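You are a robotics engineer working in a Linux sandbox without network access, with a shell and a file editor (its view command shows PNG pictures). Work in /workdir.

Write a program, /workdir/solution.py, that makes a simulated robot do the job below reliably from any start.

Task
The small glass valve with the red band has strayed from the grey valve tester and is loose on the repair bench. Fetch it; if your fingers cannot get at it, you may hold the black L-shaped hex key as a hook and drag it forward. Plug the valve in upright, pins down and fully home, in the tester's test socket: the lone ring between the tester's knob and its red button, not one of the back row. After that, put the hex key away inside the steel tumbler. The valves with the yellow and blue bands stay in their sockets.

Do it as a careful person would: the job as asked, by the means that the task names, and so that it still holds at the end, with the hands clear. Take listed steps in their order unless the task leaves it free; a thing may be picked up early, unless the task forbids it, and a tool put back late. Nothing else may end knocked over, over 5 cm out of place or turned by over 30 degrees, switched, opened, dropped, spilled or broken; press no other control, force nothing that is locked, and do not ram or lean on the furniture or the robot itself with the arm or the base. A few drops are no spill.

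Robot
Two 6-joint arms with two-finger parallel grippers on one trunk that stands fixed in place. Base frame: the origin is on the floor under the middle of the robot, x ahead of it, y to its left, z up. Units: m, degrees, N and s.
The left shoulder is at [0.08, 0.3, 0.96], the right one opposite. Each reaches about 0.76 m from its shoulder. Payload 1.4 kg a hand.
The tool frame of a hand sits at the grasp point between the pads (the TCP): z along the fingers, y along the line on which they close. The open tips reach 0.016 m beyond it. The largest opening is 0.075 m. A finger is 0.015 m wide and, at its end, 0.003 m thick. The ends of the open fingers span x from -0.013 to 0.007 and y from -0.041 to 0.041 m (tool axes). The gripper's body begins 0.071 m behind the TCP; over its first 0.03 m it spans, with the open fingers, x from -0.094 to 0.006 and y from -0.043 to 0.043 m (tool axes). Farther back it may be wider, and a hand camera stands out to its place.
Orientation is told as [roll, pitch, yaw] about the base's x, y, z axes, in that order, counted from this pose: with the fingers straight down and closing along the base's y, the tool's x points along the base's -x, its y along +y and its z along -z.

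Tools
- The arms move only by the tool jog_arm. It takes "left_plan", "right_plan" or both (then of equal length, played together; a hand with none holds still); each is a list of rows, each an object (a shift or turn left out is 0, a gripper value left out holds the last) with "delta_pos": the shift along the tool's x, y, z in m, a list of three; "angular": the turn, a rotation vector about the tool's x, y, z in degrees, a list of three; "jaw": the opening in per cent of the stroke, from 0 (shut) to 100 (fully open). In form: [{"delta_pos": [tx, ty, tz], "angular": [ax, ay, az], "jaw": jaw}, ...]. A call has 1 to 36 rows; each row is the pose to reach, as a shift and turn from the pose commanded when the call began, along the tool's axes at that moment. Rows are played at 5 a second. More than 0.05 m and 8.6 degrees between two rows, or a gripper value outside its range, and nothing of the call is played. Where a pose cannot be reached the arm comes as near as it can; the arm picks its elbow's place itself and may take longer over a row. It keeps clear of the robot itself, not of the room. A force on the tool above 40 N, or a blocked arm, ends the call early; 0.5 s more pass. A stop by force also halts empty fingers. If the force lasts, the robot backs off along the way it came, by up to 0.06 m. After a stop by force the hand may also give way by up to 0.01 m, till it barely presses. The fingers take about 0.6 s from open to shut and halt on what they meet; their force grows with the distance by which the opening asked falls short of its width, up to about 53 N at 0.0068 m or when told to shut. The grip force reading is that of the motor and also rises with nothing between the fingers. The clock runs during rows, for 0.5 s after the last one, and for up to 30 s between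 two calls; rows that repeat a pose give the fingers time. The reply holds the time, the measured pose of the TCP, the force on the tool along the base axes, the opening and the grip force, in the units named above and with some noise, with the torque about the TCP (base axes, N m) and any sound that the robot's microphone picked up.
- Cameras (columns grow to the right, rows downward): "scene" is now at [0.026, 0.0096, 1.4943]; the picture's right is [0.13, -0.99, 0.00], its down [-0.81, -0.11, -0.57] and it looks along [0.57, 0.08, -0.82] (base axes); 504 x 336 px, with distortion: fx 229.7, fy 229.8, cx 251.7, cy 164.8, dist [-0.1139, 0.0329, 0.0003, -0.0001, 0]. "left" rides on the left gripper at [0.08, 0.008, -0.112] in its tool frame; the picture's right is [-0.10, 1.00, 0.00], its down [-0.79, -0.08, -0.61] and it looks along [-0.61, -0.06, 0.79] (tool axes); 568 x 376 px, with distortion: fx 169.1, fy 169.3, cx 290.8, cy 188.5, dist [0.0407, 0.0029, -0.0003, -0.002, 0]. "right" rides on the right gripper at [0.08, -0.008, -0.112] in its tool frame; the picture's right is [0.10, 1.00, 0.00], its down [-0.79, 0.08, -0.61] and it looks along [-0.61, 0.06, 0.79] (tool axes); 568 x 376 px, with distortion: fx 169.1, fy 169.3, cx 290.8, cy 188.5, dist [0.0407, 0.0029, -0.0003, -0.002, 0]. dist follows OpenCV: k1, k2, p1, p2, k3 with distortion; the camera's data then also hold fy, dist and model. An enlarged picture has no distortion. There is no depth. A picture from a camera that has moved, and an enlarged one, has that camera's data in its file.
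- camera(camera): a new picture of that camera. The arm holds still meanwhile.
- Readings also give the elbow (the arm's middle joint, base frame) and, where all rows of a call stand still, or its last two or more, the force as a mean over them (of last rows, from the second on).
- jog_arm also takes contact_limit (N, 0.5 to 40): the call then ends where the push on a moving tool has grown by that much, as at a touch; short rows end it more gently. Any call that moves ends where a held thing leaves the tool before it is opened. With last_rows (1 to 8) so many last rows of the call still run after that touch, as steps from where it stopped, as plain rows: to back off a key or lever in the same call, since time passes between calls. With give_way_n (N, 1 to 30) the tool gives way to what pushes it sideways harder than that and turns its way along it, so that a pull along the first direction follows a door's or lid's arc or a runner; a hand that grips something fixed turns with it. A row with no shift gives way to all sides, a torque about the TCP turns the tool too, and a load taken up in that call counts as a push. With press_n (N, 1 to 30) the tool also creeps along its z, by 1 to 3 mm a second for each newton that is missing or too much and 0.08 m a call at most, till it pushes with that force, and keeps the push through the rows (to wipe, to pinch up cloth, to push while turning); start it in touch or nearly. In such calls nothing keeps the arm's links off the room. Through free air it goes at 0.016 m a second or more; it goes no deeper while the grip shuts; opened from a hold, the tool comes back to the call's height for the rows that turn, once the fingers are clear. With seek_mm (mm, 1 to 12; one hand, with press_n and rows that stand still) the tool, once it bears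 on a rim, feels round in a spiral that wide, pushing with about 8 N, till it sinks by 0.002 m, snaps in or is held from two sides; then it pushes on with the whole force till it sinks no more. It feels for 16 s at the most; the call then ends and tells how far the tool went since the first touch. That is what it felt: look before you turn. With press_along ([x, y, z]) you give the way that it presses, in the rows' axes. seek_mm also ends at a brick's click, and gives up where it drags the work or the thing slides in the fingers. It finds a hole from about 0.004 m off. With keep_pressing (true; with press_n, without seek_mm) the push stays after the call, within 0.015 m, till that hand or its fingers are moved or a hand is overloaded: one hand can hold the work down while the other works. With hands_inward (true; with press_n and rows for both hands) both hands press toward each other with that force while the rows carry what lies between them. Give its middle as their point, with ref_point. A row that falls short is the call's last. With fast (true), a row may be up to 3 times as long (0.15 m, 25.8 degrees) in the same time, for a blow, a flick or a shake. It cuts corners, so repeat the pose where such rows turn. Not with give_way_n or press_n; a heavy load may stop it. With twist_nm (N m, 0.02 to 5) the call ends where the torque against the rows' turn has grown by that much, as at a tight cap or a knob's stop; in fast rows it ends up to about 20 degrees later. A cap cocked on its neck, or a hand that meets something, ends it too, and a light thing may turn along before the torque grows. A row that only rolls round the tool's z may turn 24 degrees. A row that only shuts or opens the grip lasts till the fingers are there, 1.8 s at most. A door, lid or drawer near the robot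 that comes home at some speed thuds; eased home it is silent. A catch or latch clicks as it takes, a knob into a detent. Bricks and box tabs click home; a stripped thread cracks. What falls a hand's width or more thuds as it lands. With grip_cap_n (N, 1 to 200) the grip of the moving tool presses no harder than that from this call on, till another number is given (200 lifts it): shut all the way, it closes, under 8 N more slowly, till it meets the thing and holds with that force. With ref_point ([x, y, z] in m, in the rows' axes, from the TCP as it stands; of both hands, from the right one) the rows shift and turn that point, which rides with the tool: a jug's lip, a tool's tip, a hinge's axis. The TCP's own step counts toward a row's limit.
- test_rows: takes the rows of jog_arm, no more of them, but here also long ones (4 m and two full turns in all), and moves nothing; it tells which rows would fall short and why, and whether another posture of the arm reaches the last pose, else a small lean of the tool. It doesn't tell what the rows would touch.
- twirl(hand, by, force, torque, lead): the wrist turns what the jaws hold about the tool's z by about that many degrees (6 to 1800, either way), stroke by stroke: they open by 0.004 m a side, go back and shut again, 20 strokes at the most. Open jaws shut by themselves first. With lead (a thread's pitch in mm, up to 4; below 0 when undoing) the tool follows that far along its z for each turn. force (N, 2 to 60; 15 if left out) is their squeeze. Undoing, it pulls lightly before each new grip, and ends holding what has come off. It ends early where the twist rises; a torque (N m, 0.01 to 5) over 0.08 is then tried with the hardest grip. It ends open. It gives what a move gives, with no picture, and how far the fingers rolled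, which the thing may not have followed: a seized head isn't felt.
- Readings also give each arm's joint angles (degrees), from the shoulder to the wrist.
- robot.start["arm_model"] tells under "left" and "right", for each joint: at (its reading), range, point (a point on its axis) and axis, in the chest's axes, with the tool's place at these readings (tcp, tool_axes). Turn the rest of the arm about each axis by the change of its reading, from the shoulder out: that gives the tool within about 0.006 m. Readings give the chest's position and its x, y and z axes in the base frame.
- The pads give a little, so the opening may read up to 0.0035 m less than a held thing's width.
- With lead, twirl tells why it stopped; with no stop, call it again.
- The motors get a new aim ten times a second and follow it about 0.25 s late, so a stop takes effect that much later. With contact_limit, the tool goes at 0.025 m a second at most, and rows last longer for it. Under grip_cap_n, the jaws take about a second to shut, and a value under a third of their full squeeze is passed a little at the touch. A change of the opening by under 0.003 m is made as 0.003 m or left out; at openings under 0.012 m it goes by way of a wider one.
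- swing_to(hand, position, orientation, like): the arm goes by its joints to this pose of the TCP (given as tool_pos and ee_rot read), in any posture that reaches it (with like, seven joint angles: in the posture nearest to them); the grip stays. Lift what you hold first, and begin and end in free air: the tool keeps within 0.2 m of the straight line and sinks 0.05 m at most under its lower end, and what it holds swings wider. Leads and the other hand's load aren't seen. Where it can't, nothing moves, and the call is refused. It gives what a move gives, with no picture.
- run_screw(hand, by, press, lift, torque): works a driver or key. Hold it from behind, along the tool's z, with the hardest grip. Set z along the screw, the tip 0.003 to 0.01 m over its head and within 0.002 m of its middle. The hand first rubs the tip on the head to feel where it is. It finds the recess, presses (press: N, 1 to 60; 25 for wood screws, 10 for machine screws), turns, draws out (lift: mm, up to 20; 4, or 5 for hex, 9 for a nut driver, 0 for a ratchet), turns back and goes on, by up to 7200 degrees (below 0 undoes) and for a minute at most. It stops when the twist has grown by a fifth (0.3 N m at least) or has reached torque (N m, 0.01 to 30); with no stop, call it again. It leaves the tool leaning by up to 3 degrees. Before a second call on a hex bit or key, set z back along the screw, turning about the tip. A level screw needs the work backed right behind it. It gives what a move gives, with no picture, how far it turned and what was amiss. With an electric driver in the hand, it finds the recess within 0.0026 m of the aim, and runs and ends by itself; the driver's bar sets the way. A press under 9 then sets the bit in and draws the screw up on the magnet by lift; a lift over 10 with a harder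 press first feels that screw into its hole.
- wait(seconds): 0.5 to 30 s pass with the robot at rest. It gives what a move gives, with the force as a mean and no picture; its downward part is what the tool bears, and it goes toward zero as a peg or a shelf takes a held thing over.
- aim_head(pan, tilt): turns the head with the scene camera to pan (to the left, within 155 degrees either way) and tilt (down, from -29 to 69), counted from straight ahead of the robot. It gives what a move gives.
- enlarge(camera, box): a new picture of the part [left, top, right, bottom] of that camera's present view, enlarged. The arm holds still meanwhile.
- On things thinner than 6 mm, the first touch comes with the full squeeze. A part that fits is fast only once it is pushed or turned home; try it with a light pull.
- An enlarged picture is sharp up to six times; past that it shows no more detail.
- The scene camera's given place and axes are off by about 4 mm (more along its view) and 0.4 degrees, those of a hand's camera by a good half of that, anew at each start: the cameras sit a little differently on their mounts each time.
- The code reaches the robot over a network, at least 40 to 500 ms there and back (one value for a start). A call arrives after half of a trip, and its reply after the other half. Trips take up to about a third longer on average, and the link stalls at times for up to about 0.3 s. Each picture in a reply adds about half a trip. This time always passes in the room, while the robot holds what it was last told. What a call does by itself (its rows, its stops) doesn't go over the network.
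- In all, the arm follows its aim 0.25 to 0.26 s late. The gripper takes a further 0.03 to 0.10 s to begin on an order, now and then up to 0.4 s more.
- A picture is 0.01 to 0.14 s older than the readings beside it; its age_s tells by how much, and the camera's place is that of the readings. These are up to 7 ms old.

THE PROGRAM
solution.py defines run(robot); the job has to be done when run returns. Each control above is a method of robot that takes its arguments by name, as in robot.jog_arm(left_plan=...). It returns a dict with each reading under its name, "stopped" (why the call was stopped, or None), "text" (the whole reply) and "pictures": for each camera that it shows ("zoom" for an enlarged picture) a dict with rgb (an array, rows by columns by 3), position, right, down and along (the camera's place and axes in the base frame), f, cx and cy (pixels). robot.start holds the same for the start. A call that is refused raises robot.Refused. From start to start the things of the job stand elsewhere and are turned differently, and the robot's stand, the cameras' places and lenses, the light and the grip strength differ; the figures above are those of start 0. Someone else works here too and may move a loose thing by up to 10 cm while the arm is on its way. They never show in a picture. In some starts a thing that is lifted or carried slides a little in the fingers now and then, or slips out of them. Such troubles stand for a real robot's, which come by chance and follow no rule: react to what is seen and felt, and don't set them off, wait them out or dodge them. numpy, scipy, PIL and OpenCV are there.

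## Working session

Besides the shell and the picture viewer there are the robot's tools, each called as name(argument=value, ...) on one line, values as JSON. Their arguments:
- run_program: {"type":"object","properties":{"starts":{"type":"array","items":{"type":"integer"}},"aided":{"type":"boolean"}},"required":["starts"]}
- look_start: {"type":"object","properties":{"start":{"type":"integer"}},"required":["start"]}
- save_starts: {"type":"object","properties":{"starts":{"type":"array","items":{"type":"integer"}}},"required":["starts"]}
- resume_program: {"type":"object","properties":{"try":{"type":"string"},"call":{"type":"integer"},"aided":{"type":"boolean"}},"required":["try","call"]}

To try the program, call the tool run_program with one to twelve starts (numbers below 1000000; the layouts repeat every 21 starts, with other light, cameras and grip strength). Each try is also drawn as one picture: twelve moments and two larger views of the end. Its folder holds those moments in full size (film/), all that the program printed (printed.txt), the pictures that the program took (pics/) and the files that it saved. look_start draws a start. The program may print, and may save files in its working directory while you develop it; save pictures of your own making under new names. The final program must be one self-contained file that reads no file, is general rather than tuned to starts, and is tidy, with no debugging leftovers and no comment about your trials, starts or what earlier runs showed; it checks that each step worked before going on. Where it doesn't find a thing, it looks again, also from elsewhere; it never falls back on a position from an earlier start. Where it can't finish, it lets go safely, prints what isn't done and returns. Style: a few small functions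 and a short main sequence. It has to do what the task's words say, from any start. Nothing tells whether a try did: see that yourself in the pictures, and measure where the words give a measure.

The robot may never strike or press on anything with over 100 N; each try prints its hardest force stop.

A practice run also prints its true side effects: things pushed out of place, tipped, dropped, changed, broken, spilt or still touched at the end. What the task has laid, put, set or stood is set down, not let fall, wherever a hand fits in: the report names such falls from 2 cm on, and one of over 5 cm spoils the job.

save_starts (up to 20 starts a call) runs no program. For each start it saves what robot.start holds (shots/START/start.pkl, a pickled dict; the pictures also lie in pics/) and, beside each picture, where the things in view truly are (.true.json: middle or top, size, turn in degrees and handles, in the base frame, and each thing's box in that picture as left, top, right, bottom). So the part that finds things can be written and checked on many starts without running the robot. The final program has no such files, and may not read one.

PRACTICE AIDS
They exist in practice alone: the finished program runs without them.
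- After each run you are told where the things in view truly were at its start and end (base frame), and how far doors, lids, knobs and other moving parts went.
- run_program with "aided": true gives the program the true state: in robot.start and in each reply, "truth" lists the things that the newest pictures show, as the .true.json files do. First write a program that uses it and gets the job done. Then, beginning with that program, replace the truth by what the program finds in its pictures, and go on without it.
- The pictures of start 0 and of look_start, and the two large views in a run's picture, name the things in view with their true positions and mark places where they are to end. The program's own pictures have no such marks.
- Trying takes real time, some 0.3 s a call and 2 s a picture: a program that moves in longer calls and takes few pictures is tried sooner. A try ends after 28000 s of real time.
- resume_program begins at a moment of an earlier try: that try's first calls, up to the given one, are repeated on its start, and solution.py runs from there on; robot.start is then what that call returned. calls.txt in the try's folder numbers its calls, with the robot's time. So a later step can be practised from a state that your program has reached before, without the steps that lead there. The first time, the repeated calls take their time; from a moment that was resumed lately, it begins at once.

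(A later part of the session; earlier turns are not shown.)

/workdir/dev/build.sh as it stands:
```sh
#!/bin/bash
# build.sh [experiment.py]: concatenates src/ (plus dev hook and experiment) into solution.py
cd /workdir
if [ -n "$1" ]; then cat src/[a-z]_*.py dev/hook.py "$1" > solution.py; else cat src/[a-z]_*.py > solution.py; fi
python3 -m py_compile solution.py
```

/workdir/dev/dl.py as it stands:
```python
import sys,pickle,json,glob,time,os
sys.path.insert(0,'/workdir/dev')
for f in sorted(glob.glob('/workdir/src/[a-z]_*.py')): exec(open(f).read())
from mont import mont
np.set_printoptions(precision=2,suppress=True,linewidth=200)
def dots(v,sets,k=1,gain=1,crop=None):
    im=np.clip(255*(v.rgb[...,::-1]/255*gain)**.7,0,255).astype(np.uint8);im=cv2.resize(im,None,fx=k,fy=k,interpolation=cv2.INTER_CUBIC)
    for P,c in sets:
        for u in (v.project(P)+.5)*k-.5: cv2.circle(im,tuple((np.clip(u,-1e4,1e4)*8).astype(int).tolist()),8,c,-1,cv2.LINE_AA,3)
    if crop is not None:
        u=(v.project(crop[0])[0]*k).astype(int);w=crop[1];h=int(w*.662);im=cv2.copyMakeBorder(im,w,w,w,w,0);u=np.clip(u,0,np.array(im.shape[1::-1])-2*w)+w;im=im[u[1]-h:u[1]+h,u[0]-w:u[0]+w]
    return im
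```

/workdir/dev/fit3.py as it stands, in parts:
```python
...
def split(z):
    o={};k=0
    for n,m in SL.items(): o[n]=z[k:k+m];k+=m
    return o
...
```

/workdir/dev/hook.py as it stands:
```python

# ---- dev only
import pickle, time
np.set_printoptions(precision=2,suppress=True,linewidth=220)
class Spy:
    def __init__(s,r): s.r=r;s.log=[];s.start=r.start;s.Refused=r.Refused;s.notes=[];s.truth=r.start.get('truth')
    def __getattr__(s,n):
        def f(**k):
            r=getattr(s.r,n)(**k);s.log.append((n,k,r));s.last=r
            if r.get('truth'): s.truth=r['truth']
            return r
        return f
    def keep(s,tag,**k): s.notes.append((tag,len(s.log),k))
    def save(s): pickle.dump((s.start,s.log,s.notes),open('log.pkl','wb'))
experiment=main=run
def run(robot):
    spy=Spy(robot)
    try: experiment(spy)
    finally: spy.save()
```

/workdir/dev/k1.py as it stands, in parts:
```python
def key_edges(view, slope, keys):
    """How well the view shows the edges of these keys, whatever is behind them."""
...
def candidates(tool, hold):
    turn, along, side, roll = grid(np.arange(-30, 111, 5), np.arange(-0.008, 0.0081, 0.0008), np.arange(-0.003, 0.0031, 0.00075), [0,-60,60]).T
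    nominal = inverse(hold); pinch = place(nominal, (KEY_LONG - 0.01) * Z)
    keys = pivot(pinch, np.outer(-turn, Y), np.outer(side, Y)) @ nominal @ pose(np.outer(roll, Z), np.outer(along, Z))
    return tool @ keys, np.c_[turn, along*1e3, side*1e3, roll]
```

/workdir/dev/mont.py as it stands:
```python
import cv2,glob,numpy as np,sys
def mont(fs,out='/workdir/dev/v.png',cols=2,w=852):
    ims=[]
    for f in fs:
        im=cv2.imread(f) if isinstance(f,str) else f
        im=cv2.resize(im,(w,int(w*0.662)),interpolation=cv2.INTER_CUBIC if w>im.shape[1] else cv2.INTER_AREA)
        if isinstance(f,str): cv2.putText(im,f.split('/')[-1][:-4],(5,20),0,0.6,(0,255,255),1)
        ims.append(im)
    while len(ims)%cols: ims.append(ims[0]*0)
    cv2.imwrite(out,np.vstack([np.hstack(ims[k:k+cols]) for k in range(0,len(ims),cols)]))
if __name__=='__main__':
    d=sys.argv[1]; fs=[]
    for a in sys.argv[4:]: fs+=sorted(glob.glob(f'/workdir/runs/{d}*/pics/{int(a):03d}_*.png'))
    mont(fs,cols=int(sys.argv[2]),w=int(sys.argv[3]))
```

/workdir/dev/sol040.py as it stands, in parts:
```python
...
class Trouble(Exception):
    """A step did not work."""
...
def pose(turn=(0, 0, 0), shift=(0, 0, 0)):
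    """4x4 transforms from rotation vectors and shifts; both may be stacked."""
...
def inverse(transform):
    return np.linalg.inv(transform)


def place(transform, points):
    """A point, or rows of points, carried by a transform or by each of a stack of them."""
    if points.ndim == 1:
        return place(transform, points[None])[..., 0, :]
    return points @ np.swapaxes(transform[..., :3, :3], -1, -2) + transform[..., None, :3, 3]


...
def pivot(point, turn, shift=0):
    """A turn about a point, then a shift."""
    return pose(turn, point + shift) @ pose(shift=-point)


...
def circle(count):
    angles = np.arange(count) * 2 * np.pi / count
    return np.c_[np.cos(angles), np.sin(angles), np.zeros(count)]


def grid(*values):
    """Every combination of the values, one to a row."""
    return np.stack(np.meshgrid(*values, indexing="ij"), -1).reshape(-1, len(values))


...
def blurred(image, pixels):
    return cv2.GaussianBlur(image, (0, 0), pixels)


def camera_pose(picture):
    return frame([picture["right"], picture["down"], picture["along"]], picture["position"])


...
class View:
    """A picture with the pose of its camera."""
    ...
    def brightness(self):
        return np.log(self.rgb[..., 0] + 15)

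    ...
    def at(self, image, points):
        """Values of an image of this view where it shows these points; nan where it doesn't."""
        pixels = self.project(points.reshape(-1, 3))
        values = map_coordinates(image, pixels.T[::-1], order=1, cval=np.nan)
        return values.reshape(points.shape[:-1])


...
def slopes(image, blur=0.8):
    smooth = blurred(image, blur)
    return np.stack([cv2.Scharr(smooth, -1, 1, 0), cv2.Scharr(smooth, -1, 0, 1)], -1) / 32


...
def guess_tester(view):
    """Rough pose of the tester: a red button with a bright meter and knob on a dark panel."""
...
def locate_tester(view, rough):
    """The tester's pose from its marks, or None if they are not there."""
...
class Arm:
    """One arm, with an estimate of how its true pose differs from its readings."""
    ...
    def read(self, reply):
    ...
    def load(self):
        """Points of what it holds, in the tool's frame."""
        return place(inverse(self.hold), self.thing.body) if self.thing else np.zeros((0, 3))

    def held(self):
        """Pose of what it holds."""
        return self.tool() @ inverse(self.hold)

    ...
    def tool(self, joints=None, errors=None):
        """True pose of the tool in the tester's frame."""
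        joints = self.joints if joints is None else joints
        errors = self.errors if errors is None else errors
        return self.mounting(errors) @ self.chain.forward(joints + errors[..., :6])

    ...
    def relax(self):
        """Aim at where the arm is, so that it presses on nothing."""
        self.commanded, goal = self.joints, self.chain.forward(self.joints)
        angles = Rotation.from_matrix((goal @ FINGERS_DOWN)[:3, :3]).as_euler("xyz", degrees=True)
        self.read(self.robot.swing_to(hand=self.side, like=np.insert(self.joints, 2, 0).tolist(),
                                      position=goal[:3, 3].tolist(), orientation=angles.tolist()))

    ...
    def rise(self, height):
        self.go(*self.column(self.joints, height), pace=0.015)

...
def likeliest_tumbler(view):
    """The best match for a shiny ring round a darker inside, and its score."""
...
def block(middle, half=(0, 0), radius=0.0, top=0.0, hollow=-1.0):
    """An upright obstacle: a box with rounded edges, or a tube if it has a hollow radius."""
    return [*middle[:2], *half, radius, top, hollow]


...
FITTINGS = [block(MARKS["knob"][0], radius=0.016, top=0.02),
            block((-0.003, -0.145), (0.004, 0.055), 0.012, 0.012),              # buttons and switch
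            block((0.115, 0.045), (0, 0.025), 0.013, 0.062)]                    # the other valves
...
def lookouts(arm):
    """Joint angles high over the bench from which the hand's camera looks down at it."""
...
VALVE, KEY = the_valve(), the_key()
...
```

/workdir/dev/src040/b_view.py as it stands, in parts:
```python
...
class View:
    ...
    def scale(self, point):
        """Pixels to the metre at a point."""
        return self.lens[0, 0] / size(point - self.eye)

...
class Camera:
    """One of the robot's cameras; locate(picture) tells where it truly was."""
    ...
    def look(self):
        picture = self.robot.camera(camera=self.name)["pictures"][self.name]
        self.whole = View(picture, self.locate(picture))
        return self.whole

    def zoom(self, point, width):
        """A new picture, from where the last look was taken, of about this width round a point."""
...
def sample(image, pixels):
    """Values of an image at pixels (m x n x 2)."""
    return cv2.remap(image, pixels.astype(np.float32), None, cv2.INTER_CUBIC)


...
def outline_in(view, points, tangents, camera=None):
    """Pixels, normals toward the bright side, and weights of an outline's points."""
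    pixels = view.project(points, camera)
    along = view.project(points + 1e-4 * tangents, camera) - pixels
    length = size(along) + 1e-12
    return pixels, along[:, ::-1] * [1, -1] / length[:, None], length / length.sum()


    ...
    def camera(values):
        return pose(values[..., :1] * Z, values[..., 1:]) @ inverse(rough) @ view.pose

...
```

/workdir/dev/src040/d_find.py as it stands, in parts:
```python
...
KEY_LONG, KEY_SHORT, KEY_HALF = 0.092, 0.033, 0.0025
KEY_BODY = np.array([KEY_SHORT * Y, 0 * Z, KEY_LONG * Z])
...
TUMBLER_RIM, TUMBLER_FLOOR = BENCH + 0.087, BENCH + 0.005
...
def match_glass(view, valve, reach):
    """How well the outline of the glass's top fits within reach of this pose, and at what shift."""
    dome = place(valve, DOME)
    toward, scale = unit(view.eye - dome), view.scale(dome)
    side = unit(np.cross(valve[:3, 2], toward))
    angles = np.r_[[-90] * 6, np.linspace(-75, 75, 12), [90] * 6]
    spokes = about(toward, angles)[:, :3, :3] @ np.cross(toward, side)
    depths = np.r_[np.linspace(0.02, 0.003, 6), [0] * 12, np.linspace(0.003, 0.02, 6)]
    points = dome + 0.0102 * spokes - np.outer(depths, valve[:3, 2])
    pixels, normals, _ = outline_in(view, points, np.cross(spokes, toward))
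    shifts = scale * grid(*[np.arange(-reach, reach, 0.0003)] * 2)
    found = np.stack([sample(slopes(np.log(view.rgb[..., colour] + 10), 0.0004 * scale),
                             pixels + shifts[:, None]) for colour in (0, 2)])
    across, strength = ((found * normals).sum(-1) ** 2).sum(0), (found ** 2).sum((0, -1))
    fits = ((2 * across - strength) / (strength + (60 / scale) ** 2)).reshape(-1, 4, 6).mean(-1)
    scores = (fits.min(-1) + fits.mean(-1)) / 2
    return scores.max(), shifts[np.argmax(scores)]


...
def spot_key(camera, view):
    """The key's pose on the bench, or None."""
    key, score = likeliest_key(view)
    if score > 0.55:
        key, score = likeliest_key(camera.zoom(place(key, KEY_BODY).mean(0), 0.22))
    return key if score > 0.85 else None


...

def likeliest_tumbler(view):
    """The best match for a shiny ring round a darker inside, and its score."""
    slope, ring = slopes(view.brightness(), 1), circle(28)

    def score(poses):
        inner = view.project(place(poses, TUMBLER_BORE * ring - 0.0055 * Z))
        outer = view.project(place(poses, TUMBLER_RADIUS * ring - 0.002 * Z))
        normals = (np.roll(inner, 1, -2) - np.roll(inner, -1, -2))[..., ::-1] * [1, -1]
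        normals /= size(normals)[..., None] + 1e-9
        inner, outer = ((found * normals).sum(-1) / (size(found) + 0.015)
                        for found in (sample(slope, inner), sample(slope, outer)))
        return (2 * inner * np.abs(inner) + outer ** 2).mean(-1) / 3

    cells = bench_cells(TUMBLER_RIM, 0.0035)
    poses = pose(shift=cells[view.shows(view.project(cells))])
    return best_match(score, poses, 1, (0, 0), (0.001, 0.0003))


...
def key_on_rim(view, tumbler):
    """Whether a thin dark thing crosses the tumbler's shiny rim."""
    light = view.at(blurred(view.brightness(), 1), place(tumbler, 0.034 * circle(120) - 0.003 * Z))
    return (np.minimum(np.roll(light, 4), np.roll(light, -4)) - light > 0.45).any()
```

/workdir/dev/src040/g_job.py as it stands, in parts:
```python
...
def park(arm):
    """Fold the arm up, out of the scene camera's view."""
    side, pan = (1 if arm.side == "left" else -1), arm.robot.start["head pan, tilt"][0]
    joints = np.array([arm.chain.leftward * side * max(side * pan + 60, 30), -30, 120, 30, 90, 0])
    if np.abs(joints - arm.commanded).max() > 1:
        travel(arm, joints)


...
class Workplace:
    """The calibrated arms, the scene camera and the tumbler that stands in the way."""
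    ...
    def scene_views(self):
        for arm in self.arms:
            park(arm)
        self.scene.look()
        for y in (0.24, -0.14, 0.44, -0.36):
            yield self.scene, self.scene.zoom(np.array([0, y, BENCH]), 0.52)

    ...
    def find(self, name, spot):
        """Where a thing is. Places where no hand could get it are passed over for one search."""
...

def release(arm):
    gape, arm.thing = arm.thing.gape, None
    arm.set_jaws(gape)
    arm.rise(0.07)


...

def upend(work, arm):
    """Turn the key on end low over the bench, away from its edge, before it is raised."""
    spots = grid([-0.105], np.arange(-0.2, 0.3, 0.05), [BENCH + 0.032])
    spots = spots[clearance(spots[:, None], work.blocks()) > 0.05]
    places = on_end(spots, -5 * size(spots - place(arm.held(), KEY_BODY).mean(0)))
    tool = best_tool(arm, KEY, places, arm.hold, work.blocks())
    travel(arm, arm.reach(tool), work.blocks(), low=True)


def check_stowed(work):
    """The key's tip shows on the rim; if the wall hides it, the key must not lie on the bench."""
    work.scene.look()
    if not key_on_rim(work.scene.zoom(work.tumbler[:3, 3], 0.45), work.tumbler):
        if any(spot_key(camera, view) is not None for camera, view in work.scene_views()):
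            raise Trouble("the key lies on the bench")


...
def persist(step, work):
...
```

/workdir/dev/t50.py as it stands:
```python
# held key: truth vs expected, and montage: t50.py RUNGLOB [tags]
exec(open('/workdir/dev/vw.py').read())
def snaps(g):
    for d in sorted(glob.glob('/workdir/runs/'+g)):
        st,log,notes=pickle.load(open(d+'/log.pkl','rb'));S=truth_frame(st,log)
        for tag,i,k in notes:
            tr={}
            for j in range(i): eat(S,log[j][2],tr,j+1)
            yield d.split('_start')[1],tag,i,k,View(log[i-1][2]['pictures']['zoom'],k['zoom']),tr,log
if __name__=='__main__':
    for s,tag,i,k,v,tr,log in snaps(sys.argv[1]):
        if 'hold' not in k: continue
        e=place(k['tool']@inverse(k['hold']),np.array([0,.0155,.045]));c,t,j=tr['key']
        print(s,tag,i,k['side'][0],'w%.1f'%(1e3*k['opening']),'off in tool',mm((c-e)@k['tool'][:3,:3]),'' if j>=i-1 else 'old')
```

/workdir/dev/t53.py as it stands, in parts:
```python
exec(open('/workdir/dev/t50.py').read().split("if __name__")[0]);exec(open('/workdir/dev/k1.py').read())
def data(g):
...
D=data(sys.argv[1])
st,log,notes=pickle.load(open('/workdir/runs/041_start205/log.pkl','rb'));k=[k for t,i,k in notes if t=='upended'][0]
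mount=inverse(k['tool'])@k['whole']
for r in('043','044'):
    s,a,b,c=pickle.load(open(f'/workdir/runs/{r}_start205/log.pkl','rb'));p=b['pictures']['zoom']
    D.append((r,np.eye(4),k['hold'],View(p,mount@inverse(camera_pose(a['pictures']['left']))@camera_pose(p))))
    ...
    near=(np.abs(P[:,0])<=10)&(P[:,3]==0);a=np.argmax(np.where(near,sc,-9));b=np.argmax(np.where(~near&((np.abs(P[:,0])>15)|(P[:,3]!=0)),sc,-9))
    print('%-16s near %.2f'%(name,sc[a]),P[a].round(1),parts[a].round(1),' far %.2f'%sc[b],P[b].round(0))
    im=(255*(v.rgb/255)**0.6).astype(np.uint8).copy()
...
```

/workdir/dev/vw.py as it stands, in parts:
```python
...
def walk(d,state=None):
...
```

View /workdir/dev/v.png

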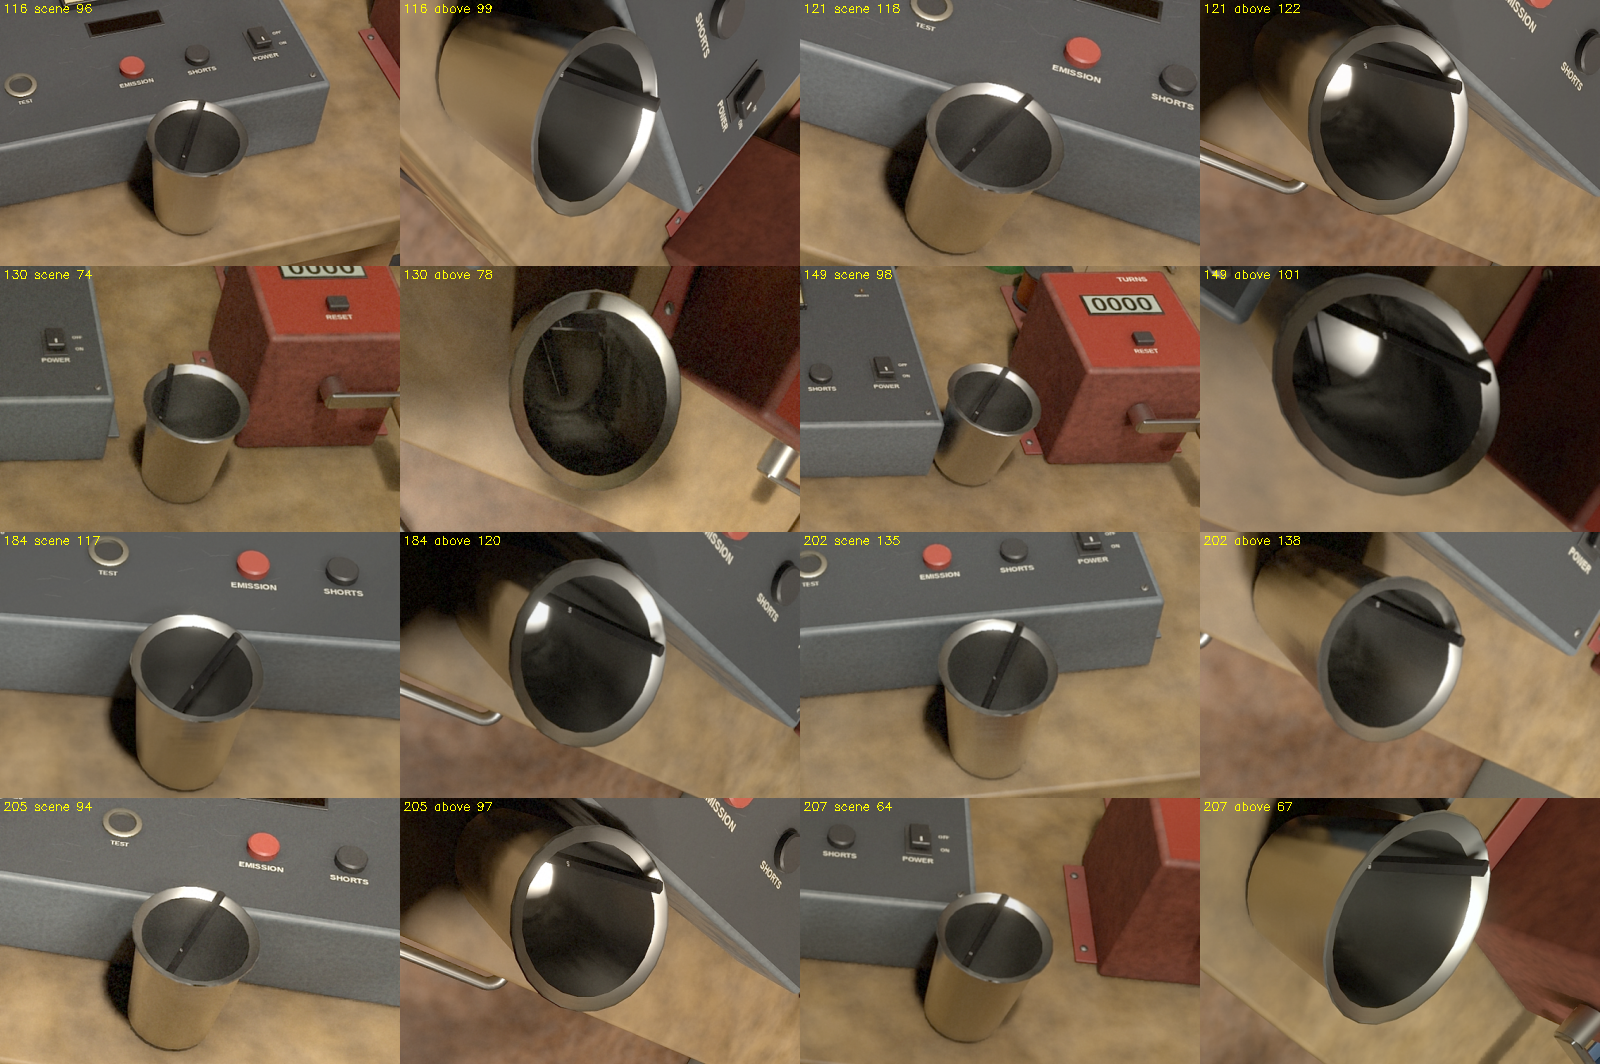

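```bash
cd /workdir && cat > dev/t54.py <<'E'
exec(open('/workdir/dev/t50.py').read().split("if __name__")[0]);exec(open('/workdir/dev/k1.py').read())
G={}
for s,tag,i,k,v,tr,log in snaps('041*'):
    if tag=='upended': G[s]=[k['hold'],View(v.picture,inverse(k['tool'])@v.pose)]
    elif tag=='over' and len(G[s])==2: G[s].append(View(v.picture,inverse(k['tool'])@v.pose))
st,log,notes=pickle.load(open('/workdir/runs/041_start205/log.pkl','rb'));k=[k for t,i,k in notes if t=='upended'][0]
mount=inverse(k['tool'])@k['whole'];G['piv']=[k['hold']]
for r in('043','044'):
    s,a,b,c=pickle.load(open(f'/workdir/runs/{r}_start205/log.pkl','rb'));p=b['pictures']['zoom']
    G['piv'].append(View(p,mount@inverse(camera_pose(a['pictures']['left']))@camera_pose(p)))
ims=[]
for name,(hold,*vs) in G.items():
    keys,P=candidates(np.eye(4),hold);v=vs[0]
    sl=lambda rgb:[slopes(np.log(rgb[...,c]+10),0.0004*v.lens[0,0]/0.13) for c in(0,2)]
    mx=np.max([w.rgb for w in vs],0);each=[key_edges(w,sl(w.rgb),keys) for w in vs]
    for how,parts in(('mean',np.mean(each,0)),('min',np.min(each,0)),('max',key_edges(v,sl(mx),keys))):
        sc=parts@[1,1.5,.7,.7]/3.2
        near=(np.abs(P[:,0])<=10)&(P[:,3]==0);a=np.argmax(np.where(near,sc,-9));b=np.argmax(np.where(~near&((np.abs(P[:,0])>15)|(P[:,3]!=0)),sc,-9))
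        print('%-4s %-4s near %.2f'%(name,how,sc[a]),P[a].round(1),' far %.2f'%sc[b],P[b].round(0),'d %.2f'%(sc[a]-sc[b]))
    im=(255*(mx/255)**0.6).astype(np.uint8).copy()
    df=np.repeat(np.clip(300*np.abs(np.log(blurred(vs[0].rgb,1)+10)-np.log(blurred(vs[1].rgb,1)+10)).mean(-1),0,255).astype(np.uint8)[...,None],3,-1)
    for x in(im,df):
        x=cv2.resize(x,(300,200),interpolation=cv2.INTER_AREA);cv2.putText(x,name,(3,12),0,.4,(255,255,0));ims.append(x)
ims+=[np.zeros_like(ims[0])]*(-len(ims)%6)
cv2.imwrite('/workdir/dev/v.png',np.vstack([np.hstack(ims[r:r+6]) for r in range(0,len(ims),6)])[...,::-1])
E
python3 dev/t54.py
```

```text
116  mean near 0.79 [-5.  -2.4  0.7  0. ]  far 0.57 [-30.   2.   1.   0.] d 0.22
116  min  near 0.74 [-5.  -2.4  0.7  0. ]  far 0.48 [-30.  -1.   1.   0.] d 0.26
116  max  near 0.82 [-5.  -2.4  0.7  0. ]  far 0.74 [60.  7. -2.  0.] d 0.08
121  mean near 0.85 [-5.  -2.4 -0.8  0. ]  far 0.59 [65. -2. -1. 60.] d 0.26
121  min  near 0.78 [-5.  -2.4 -0.8  0. ]  far 0.55 [65. -2. -2. 60.] d 0.22
121  max  near 0.91 [-5.  -2.4 -0.8  0. ]  far 0.69 [-15.   2.  -0.  60.] d 0.22
130  mean near 0.58 [ 0.  -4.   0.7  0. ]  far 0.52 [ -5.   6.   1. -60.] d 0.06
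130  min  near 0.41 [ 5.  -8.   0.7  0. ]  far 0.42 [70. -2. -2.  0.] d -0.00
130  max  near 0.69 [-5.   1.6  1.5  0. ]  far 0.73 [65. -4. -2.  0.] d -0.04
149  mean near 0.87 [-5.  -4.8 -0.   0. ]  far 0.60 [-20.  -2.  -3. -60.] d 0.27
149  min  near 0.81 [-5.  -4.8 -0.   0. ]  far 0.51 [-20.  -2.   1.   0.] d 0.30
149  max  near 0.87 [-5.  -4.8 -0.   0. ]  far 0.68 [75. -6. -3.  0.] d 0.20
184  mean near 0.87 [-5.  -1.6  1.5  0. ]  far 0.57 [-20.   1.  -2. -60.] d 0.30
184  min  near 0.79 [-5.  -1.6  1.5  0. ]  far 0.48 [55. -7. -1. 60.] d 0.31
184  max  near 0.92 [-5.  -1.6  1.5  0. ]  far 0.67 [ 70.  -5.   1. -60.] d 0.25
202  mean near 0.88 [ 0.  -3.2 -0.   0. ]  far 0.64 [-15.  -5.   1.  60.] d 0.24
202  min  near 0.80 [-5.  -2.4  1.5  0. ]  far 0.57 [ 75.   6.   3. -60.] d 0.23
202  max  near 0.94 [ 0.  -2.4 -0.   0. ]  far 0.74 [ 65.  -8.  -1. -60.] d 0.20
205  mean near 0.80 [-5.  -0.8  0.7  0. ]  far 0.64 [-20.   2.   1.   0.] d 0.15
205  min  near 0.70 [-5.  -0.8  0.7  0. ]  far 0.53 [65. -8.  1. 60.] d 0.18
205  max  near 0.86 [-5.  -0.8 -0.   0. ]  far 0.77 [-20.   5.   1.   0.] d 0.10
207  mean near 0.82 [-5.  -3.2 -0.8  0. ]  far 0.72 [-20.   1.  -0.   0.] d 0.10
207  min  near 0.76 [-5.  -3.2 -0.8  0. ]  far 0.61 [-20.   1.  -0.   0.] d 0.15
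207  max  near 0.91 [-5.  -3.2 -1.5  0. ]  far 0.80 [-20.   1.  -0.   0.] d 0.11
piv  mean near 0.47 [0.  3.2 1.5 0. ]  far 0.67 [25.  4.  1. 60.] d -0.20
piv  min  near 0.35 [0.  3.2 1.5 0. ]  far 0.55 [30. -4.  1. 60.] d -0.20
piv  max  near 0.51 [-10.    4.8   2.2   0. ]  far 0.78 [30. -3.  1. 60.] d -0.27
```

View /workdir/dev/v.png

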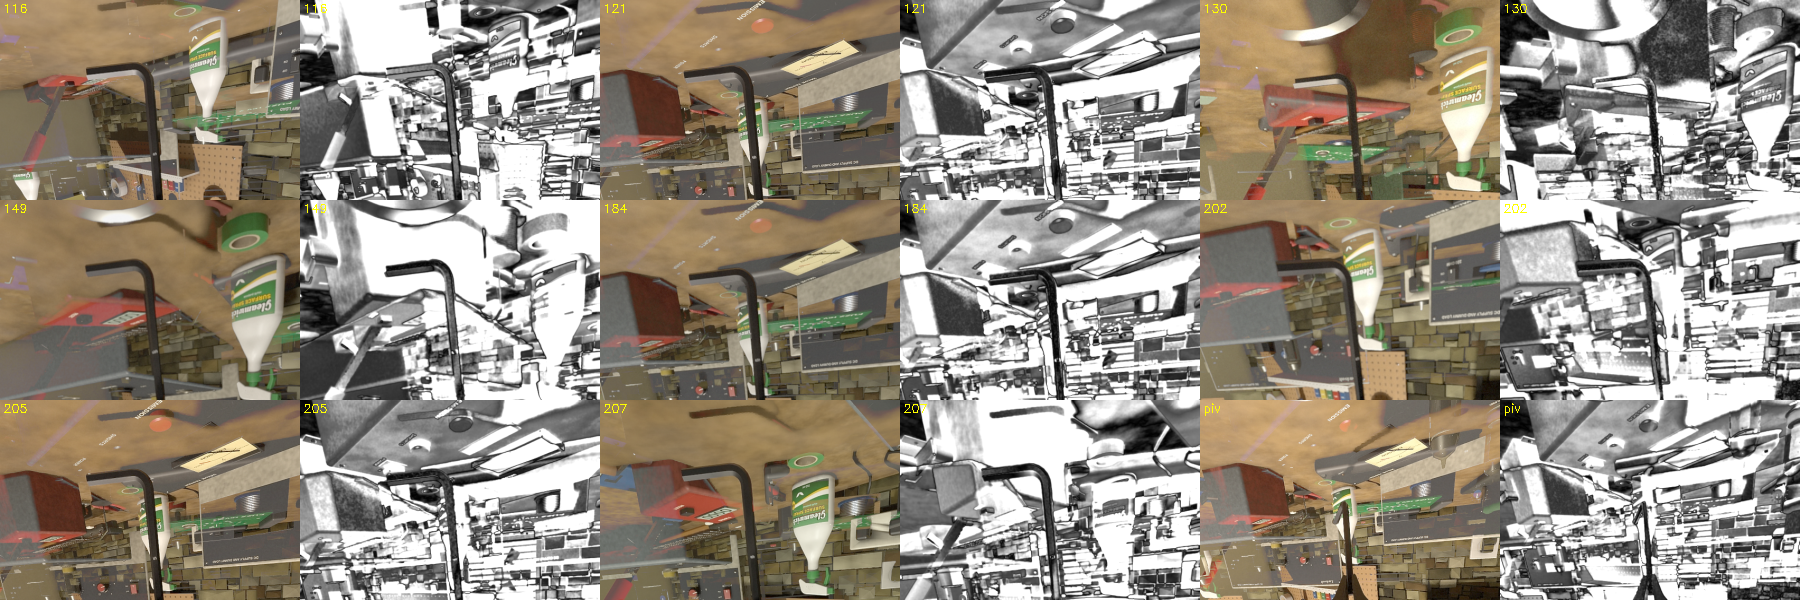

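```bash
cd /workdir && cat dev/t49.py | head -40; cat > dev/t55.py <<'E'
# notch depth on the rim in the last tumbler close-ups of runs (from pics/)
exec(open('/workdir/dev/dl.py').read())
from PIL import Image
def pic(f):
    j=json.load(open(f[:-4]+'.json'));j['rgb']=np.array(Image.open(f).convert('RGB'));return j
ims=[]
for d in sorted(sum((glob.glob('/workdir/runs/'+g) for g in sys.argv[1:]),[])):
    F=sorted(glob.glob(d+'/pics/*.png'));sc=[i for i,f in enumerate(F) if f.endswith('scene.png')]
    p=pic(F[sc[0]]) 
    i0=next(i for i in sc if F[i+1].endswith('zoom.png'));p=pic(F[i0]);z=pic(F[i0+1])
    T=locate_tester(View(z,camera_pose(z)),guess_tester(View(p,camera_pose(p))))
    if T is None: print(d,'no tester');continue
    out=[]
    for f in F[sc[-2]+1:]:
        if not f.endswith('zoom.png'): continue
        z=pic(f);v=View(z,inverse(T)@camera_pose(z))
        if v.eye[2]<.4: continue
        rim,s=likeliest_tumbler(v)
        if s>.5:
            light=v.at(blurred(v.brightness(),1),place(rim,.034*circle(120)-.003*Z));n=np.minimum(np.roll(light,4),np.roll(light,-4))-light
            out.append('%s:%.2f@%d'%(f[-12:-9],n.max(),3*n.argmax()))
    print(d.split('/')[-1],*out[-3:])
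E
python3 dev/t55.py '039*' '040*'
```

```text
# rim notch with/without key: t49.py RUNGLOB...
exec(open('/workdir/dev/vw.py').read())
Arm.correct=lambda s,v:v
def notch(view,t):
    ring=place(t,.034*circle(120)-.003*Z);light=view.at(blurred(view.brightness(),1),ring)
    return np.nan_to_num(np.minimum(np.roll(light,4),np.roll(light,-4))-light).max()
o=[]
for d in sorted(sum((glob.glob(f'/workdir/runs/{g}') for g in sys.argv[1:]),[])):
    if not os.path.exists(d+'/log.pkl'): continue
    vs=[(i,v,tr) for i,tag,v,tr,a in walk(d) if tag=='scene*' and 'tumbler' in tr]
    c=vs[0][2]['tumbler'][0];ok=lambda v:v.shows(v.project(c+.045*Z+.05*circle(4))).all()
    E=[v for i,v,tr in vs if ok(v)][:3];K=[v for i,v,tr in vs[-5:] if ok(v) and 'key' in tr and size((tr['key'][0]-c)[:2])<.025]
    t=max((likeliest_tumbler(v) for v in E),key=lambda r:r[1])[0]
    if K: o.append('%s %.2f/%.2f'%(d[-3:],max(notch(v,t) for v in E),notch(K[-1],t)))
print(' | '.join(o))
039_start182 131:0.42@141 132:0.35@144 139:1.02@15
039_start183 132:0.23@102 133:0.32@144 140:1.03@21
039_start184 232:1.18@339
039_start185 133:0.20@99 134:0.24@99 141:0.97@24
039_start186 165:0.76@24
039_start187 160:0.24@99 167:1.03@6
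039_start188 107:0.24@141 108:0.28@129 115:1.23@342
039_start191 165:1.36@333
/workdir/runs/039_start193 no tester
039_start195 136:0.29@117 137:0.37@354 142:1.16@339
040_start200 183:0.29@81 184:0.37@84 190:0.79@24
040_start201 122:1.11@6
040_start202 162:0.43@87 163:0.48@90 169:1.50@354
040_start203 109:0.20@348 110:0.29@345 117:1.23@342
040_start204 149:0.99@333
040_start205 172:0.09@3 176:0.10@129
040_start206 144:0.99@24
040_start207 141:1.04@18
040_start208 155:0.32@96 156:0.37@96 162:1.06@3
040_start209 108:0.26@99 109:0.25@99 116:0.66@36
```

```bash
cd /workdir && python3 - <<'E'
def sub(p,*pairs):
    s=open(p).read()
    for a,b in pairs:
        assert s.count(a)==1,(p,a)
        s=s.replace(a,b)
    open(p,'w').write(s)
sub('src/b_view.py',
('''    return pixels, along[:, ::-1] * [1, -1] / length[:, None], length / length.sum()
''','''    return pixels, along[..., ::-1] * [1, -1] / length[..., None], length / length.sum()


def edge_fit(view, pixels, normals, scale):
    """Near 1 where an edge, whichever side is the brighter, runs across these normals."""
    found = np.stack([sample(slopes(np.log(view.rgb[..., colour] + 10), 0.0004 * scale), pixels)
                      for colour in (0, 2)])
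    across, strength = ((found * normals).sum(-1) ** 2).sum(0), (found ** 2).sum((0, -1))
    return (2 * across - strength) / (strength + (60 / scale) ** 2)
'''))
sub('src/d_find.py',
('''    found = np.stack([sample(slopes(np.log(view.rgb[..., colour] + 10), 0.0004 * scale),
                             pixels + shifts[:, None]) for colour in (0, 2)])
    across, strength = ((found * normals).sum(-1) ** 2).sum(0), (found ** 2).sum((0, -1))
    fits = ((2 * across - strength) / (strength + (60 / scale) ** 2)).reshape(-1, 4, 6).mean(-1)
''','''    fits = edge_fit(view, pixels + shifts[:, None], normals, scale).reshape(-1, 4, 6).mean(-1)
'''),
('''def likeliest_tumbler(view):''','''def key_edges(view, keys):
    """How well the view shows the edges of these keys, whatever is behind them."""
    def fit(line, half):
        points = place(keys, line)
        pixels, normals, _ = outline_in(view, points, points[:, -1:] - points[:, :1])
        scales = view.scale(points)[..., None]
        sides = [pixels + side * scales * normals for side in (half, -half)]
        return np.mean([edge_fit(view, side, normals, scales.mean()) for side in sides], (0, 2))

    long, short = np.linspace(0.012 * Z, 0.05 * Z, 6), np.linspace(0.011 * Y, 0.031 * Y, 6)
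    end = KEY_SHORT * Y + np.linspace(-0.001 * Z, 0.001 * Z, 3)
    beyond = KEY_SHORT * Y + np.linspace(0.002 * Y, 0.005 * Y, 3)
    return (0.3 * fit(long, 0.0022) + 0.5 * fit(short, 0.0022)
            + 0.2 * (fit(end, 0) - np.maximum(fit(beyond, 0.0022), 0)))


def likeliest_tumbler(view):'''))
sub('src/g_job.py',
('''def check_stowed(work):
    """The key's tip shows on the rim; if the wall hides it, the key must not lie on the bench."""
    work.scene.look()
    if not key_on_rim(work.scene.zoom(work.tumbler[:3, 3], 0.45), work.tumbler):
        if any(spot_key(camera, view) is not None for camera, view in work.scene_views()):
            raise Trouble("the key lies on the bench")
''','''def check_hang(arm):
    """The key must not have turned in the fingers. It is looked at from three heights, so that
    nothing in the background is mistaken for it."""
    turn, roll, along, aside = grid(range(-20, 91, 5), [-60, 0, 60], np.linspace(-0.008, 0.008, 21),
                                    np.linspace(-0.003, 0.003, 9)).T
    keys = (pivot(0.012 * Z, np.outer(-turn, Y), np.outer(aside, Y)) @ inverse(arm.hold)
            @ pose(np.outer(roll, Z), np.outer(along, Z)))
    scores = np.where((np.abs(turn) < 10) & (roll == 0), 0.1, 0)
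    for _ in range(3):
        arm.camera.look()
        view = arm.camera.zoom(place(arm.held(), KEY_BODY).mean(0), 0.2)
        scores += key_edges(view, arm.tool() @ keys) / 3
        arm.rise(0.02)
    if abs(turn[np.argmax(scores)]) >= 10 or roll[np.argmax(scores)]:
        raise Trouble("the key has turned in the fingers")


def check_stowed(work):
    work.tumbler = work.find("tumbler", spot_tumbler)
    if not key_on_rim(work.close_up, work.tumbler):
        raise Trouble("the key is not seen in the tumbler")
'''),
('''    upend(work, arm)
    for _ in range(4):''','''    upend(work, arm)
    check_hang(arm)
    for _ in range(4):'''),
('''    release(arm)
    park(arm)
    check_stowed(work)''','''    release(arm)
    check_stowed(work)'''))
E
cat > dev/x4.py <<'E'
# resume of 040_start205 at call 130 (key turned in the fingers): check_hang, then the usual recovery
def experiment(robot):
    now=robot.start;robot.start,base,E,hold=pickle.load(open('/workdir/dev/s205.pkl','rb'))
    work=Workplace.__new__(Workplace);work.robot=robot
    arms=[Arm(robot,s) for s in('left','right')]
    for a in arms: a.base=base;a.read(now);a.relax()
    arm=arms[0];arm.errors,arm.spread=E;arm.calibrated=True;arm.thing,arm.hold=KEY,hold
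    work.scene=Camera(robot,'scene',lambda p:base@camera_pose(p));work.arms=[a for a in arms if len(lookouts(a))>50]
    work.fittings,work.close_up,work.doubted=[*FITTINGS,block((0,0),radius=.013,top=.062)],None,[]
    work.tumbler=pose(shift=[-.096,-.049,TUMBLER_RIM])
    try: check_hang(arm);print('no alarm')
    except Trouble as e: print(e)
    persist(stow_key,work)
E
python3 - <<'E'
exec(open('/workdir/dev/vw.py').read())
for i,tag,v,tr,a in walk('041_start205'):
    if a is not None:
        arm=a
        if i>30: a.calibrated=True
st,log,notes=pickle.load(open('/workdir/runs/041_start205/log.pkl','rb'))
k=[k for t,i,k in notes if t=='lifted'][0]
pickle.dump((st,arm.base,(arm.errors,arm.spread),k['hold']),open('/workdir/dev/s205.pkl','wb'))
E
dev/build.sh dev/x4.py; awk 'length>100' src/*.py
```

```text
(no output)
```

resume_program(try="040_start205", call=130, aided=true)

```text
start 205: the program ran to its end; ended at 521 s after 90 calls; force stops 0; side effects: none; picture: runs/047_start205/film.png
truly, at the start (base frame, m): banded valve middle [0.7, 0.22, 0.853], turned 0.0 degrees; valve tester test socket middle [0.626, -0.04, 0.892], turned -90.0 degrees; hex key middle [0.549, 0.299, 0.822], turned -119.0 degrees; steel tumbler middle [0.53, -0.089, 0.864], turned 135.0 degrees; pickup winder crank middle [0.548, -0.47, 0.895], turned to 0.0 degrees (shut 0.0, open 360.0); valve tester power switch middle [0.626, -0.24, 0.896], turned to -7.0 degrees (shut -7.0, open 7.0); shorts test button middle [0.621, -0.185, 0.894], slid to -0.0 (shut 0.0, open 0.003); turns counter reset button middle [0.608, -0.44, 0.944], slid to -0.0 (shut 0.0, open 0.003); emission test button middle [0.621, -0.13, 0.894], slid to -0.0 (shut 0.0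, open 0.003); small parts drawer middle [0.636, 0.4, 0.716], slid to 0.0 (shut 0.0, open 0.3); heater voltage knob middle [0.626, 0.055, 0.899], turned to 0.0 degrees (shut 0.0, open 120.0); pickup bobbin middle [0.716, -0.44, 0.895], turned to 0.0 degrees (shut 0.0, open 360.0); string drawer middle [0.636, -0.1, 0.716], slid to 0.0 (shut 0.0, open 0.3); soldering iron middle [0.781, 0.43, 0.863], turned -90.0 degrees; solder reel middle [0.766, 0.32, 0.834], turned 0.0 degrees; soldering iron stand middle [0.756, 0.43, 0.846], turned -90.0 degrees
truly, at the end (base frame, m): banded valve middle [0.626, -0.04, 0.918], turned -23.0 degrees; valve tester test socket middle [0.626, -0.04, 0.892], turned -90.0 degrees; hex key middle [0.537, -0.095, 0.868], turned 149.0 degrees; steel tumbler middle [0.53, -0.089, 0.864], turned 135.0 degrees; pickup winder crank middle [0.548, -0.47, 0.895], turned to 0.0 degrees (shut 0.0, open 360.0); crimping lever middle [0.599, -0.65, 1.007], turned to -50.0 degrees (shut -50.0, open 3.0); turns counter reset button middle [0.608, -0.44, 0.944], slid to -0.0 (shut 0.0, open 0.003); waxing sponge middle [0.536, -0.77, 0.836]
truly, parts that move: pickup winder crank turns from 0 (shut) to 360 (open) degrees: 0 at the start, 0 to 0 on the way, 0 at the end; valve tester power switch turns from -7 (shut) to 7 (open) degrees: -7 at the start, -7 to -7 on the way, -7 at the end; shorts test button slides from 0 (shut) to 3 (open) mm: -0 at the start, -0 to -0 on the way, -0 at the end; turns counter reset button slides from 0 (shut) to 3 (open) mm: -0 at the start, -0 to -0 on the way, -0 at the end; emission test button slides from 0 (shut) to 3 (open) mm: -0 at the start, -0 to -0 on the way, -0 at the end; small parts drawer slides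 from 0 (shut) to 300 (open) mm: 0 at the start, 0 to 0 on the way, 0 at the end; heater voltage knob turns from 0 (shut) to 120 (open) degrees: 0 at the start, 0 to 0 on the way, 0 at the end; pickup bobbin turns from 0 (shut) to 360 (open) degrees: 0 at the start, 0 to 0 on the way, 0 at the end
the key has turned in the fingers
```

```bash
cd /workdir && python3 - <<'E'
import pickle,numpy as np
st,log,_=pickle.load(open('runs/047_start205/log.pkl','rb'))
for i,(n,k,r) in enumerate(log[:20]):
    t=[(t['centre'],t['yaw'],t['tilt']) for t in r.get('truth') or [] if t['name']=='hex key']
    if n=='jog_arm': print(i+1,r['left_tool_pos'],r['left_ft_force'],r['left_gripper_width'],t,r.get('heard',''))
E
cat > dev/x5.py <<'E'
# whole job, with the state at check_hang kept in the log
_hang=check_hang
def check_hang(arm):
    arm.robot.keep('hang',side=arm.side,hold=arm.hold.copy(),mount=inverse(arm.tool())@arm.camera.whole.pose,errors=arm.errors.copy(),base=arm.base);_hang(arm)
E
dev/build.sh dev/x5.py; cp -r src dev/src048
```

```text
5 [0.5226, 0.2306, 0.9282] [1.1, -0.5, -1.8] 0.0044 [([0.56, 0.215, 0.922], -11.0, 103)] 
8 [0.5222, 0.2301, 0.9398] [2.2, 0.5, -2.7] 0.0044 [([0.56, 0.216, 0.935], -11.0, 104)] 
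11 [0.5209, 0.2303, 0.9521] [1.3, -0.5, -1.8] 0.0044 [([0.559, 0.216, 0.949], -11.0, 104)] 
12 [0.5153, 0.1829, 0.8762] [-2.1, 0.9, 2.6] 0.0041 [([0.535, 0.205, 0.844], 60.0, 92)] 
13 [0.5193, 0.1827, 0.8612] [-6.1, 2.1, 2.2] 0.0039 [([0.54, 0.208, 0.836], 60.0, 93)] 
14 [0.5214, 0.182, 0.8555] [0.8, -0.3, 1.3] 0.0039 [([0.543, 0.208, 0.833], 60.0, 92)] 
15 [0.5195, 0.1832, 0.8426] [-6.0, 2.5, 1.6] 0.0039 [([0.542, 0.21, 0.827], 60.0, 92)] 
16 [0.5196, 0.1834, 0.8393] [-4.4, 1.3, 2.6] 0.0039 [([0.541, 0.21, 0.825], 60.0, 92)] 
17 [0.5192, 0.1835, 0.8364] [-3.0, 1.4, 4.0] 0.0039 [([0.541, 0.21, 0.823], 60.0, 92)] 
18 [0.5193, 0.1833, 0.8367] [2.1, -2.2, 5.4] 0.0039 [([0.541, 0.21, 0.823], 60.0, 92)] 
19 [0.5217, 0.1816, 0.8356] [-2.2, 2.2, 4.1] 0.0207 [([0.546, 0.21, 0.822], 84.0, 180)] 
20 [0.5204, 0.182, 0.8968] [2.6, -1.7, -0.9] 0.0209 [([0.545, 0.21, 0.822], 83.0, 180)] 
```

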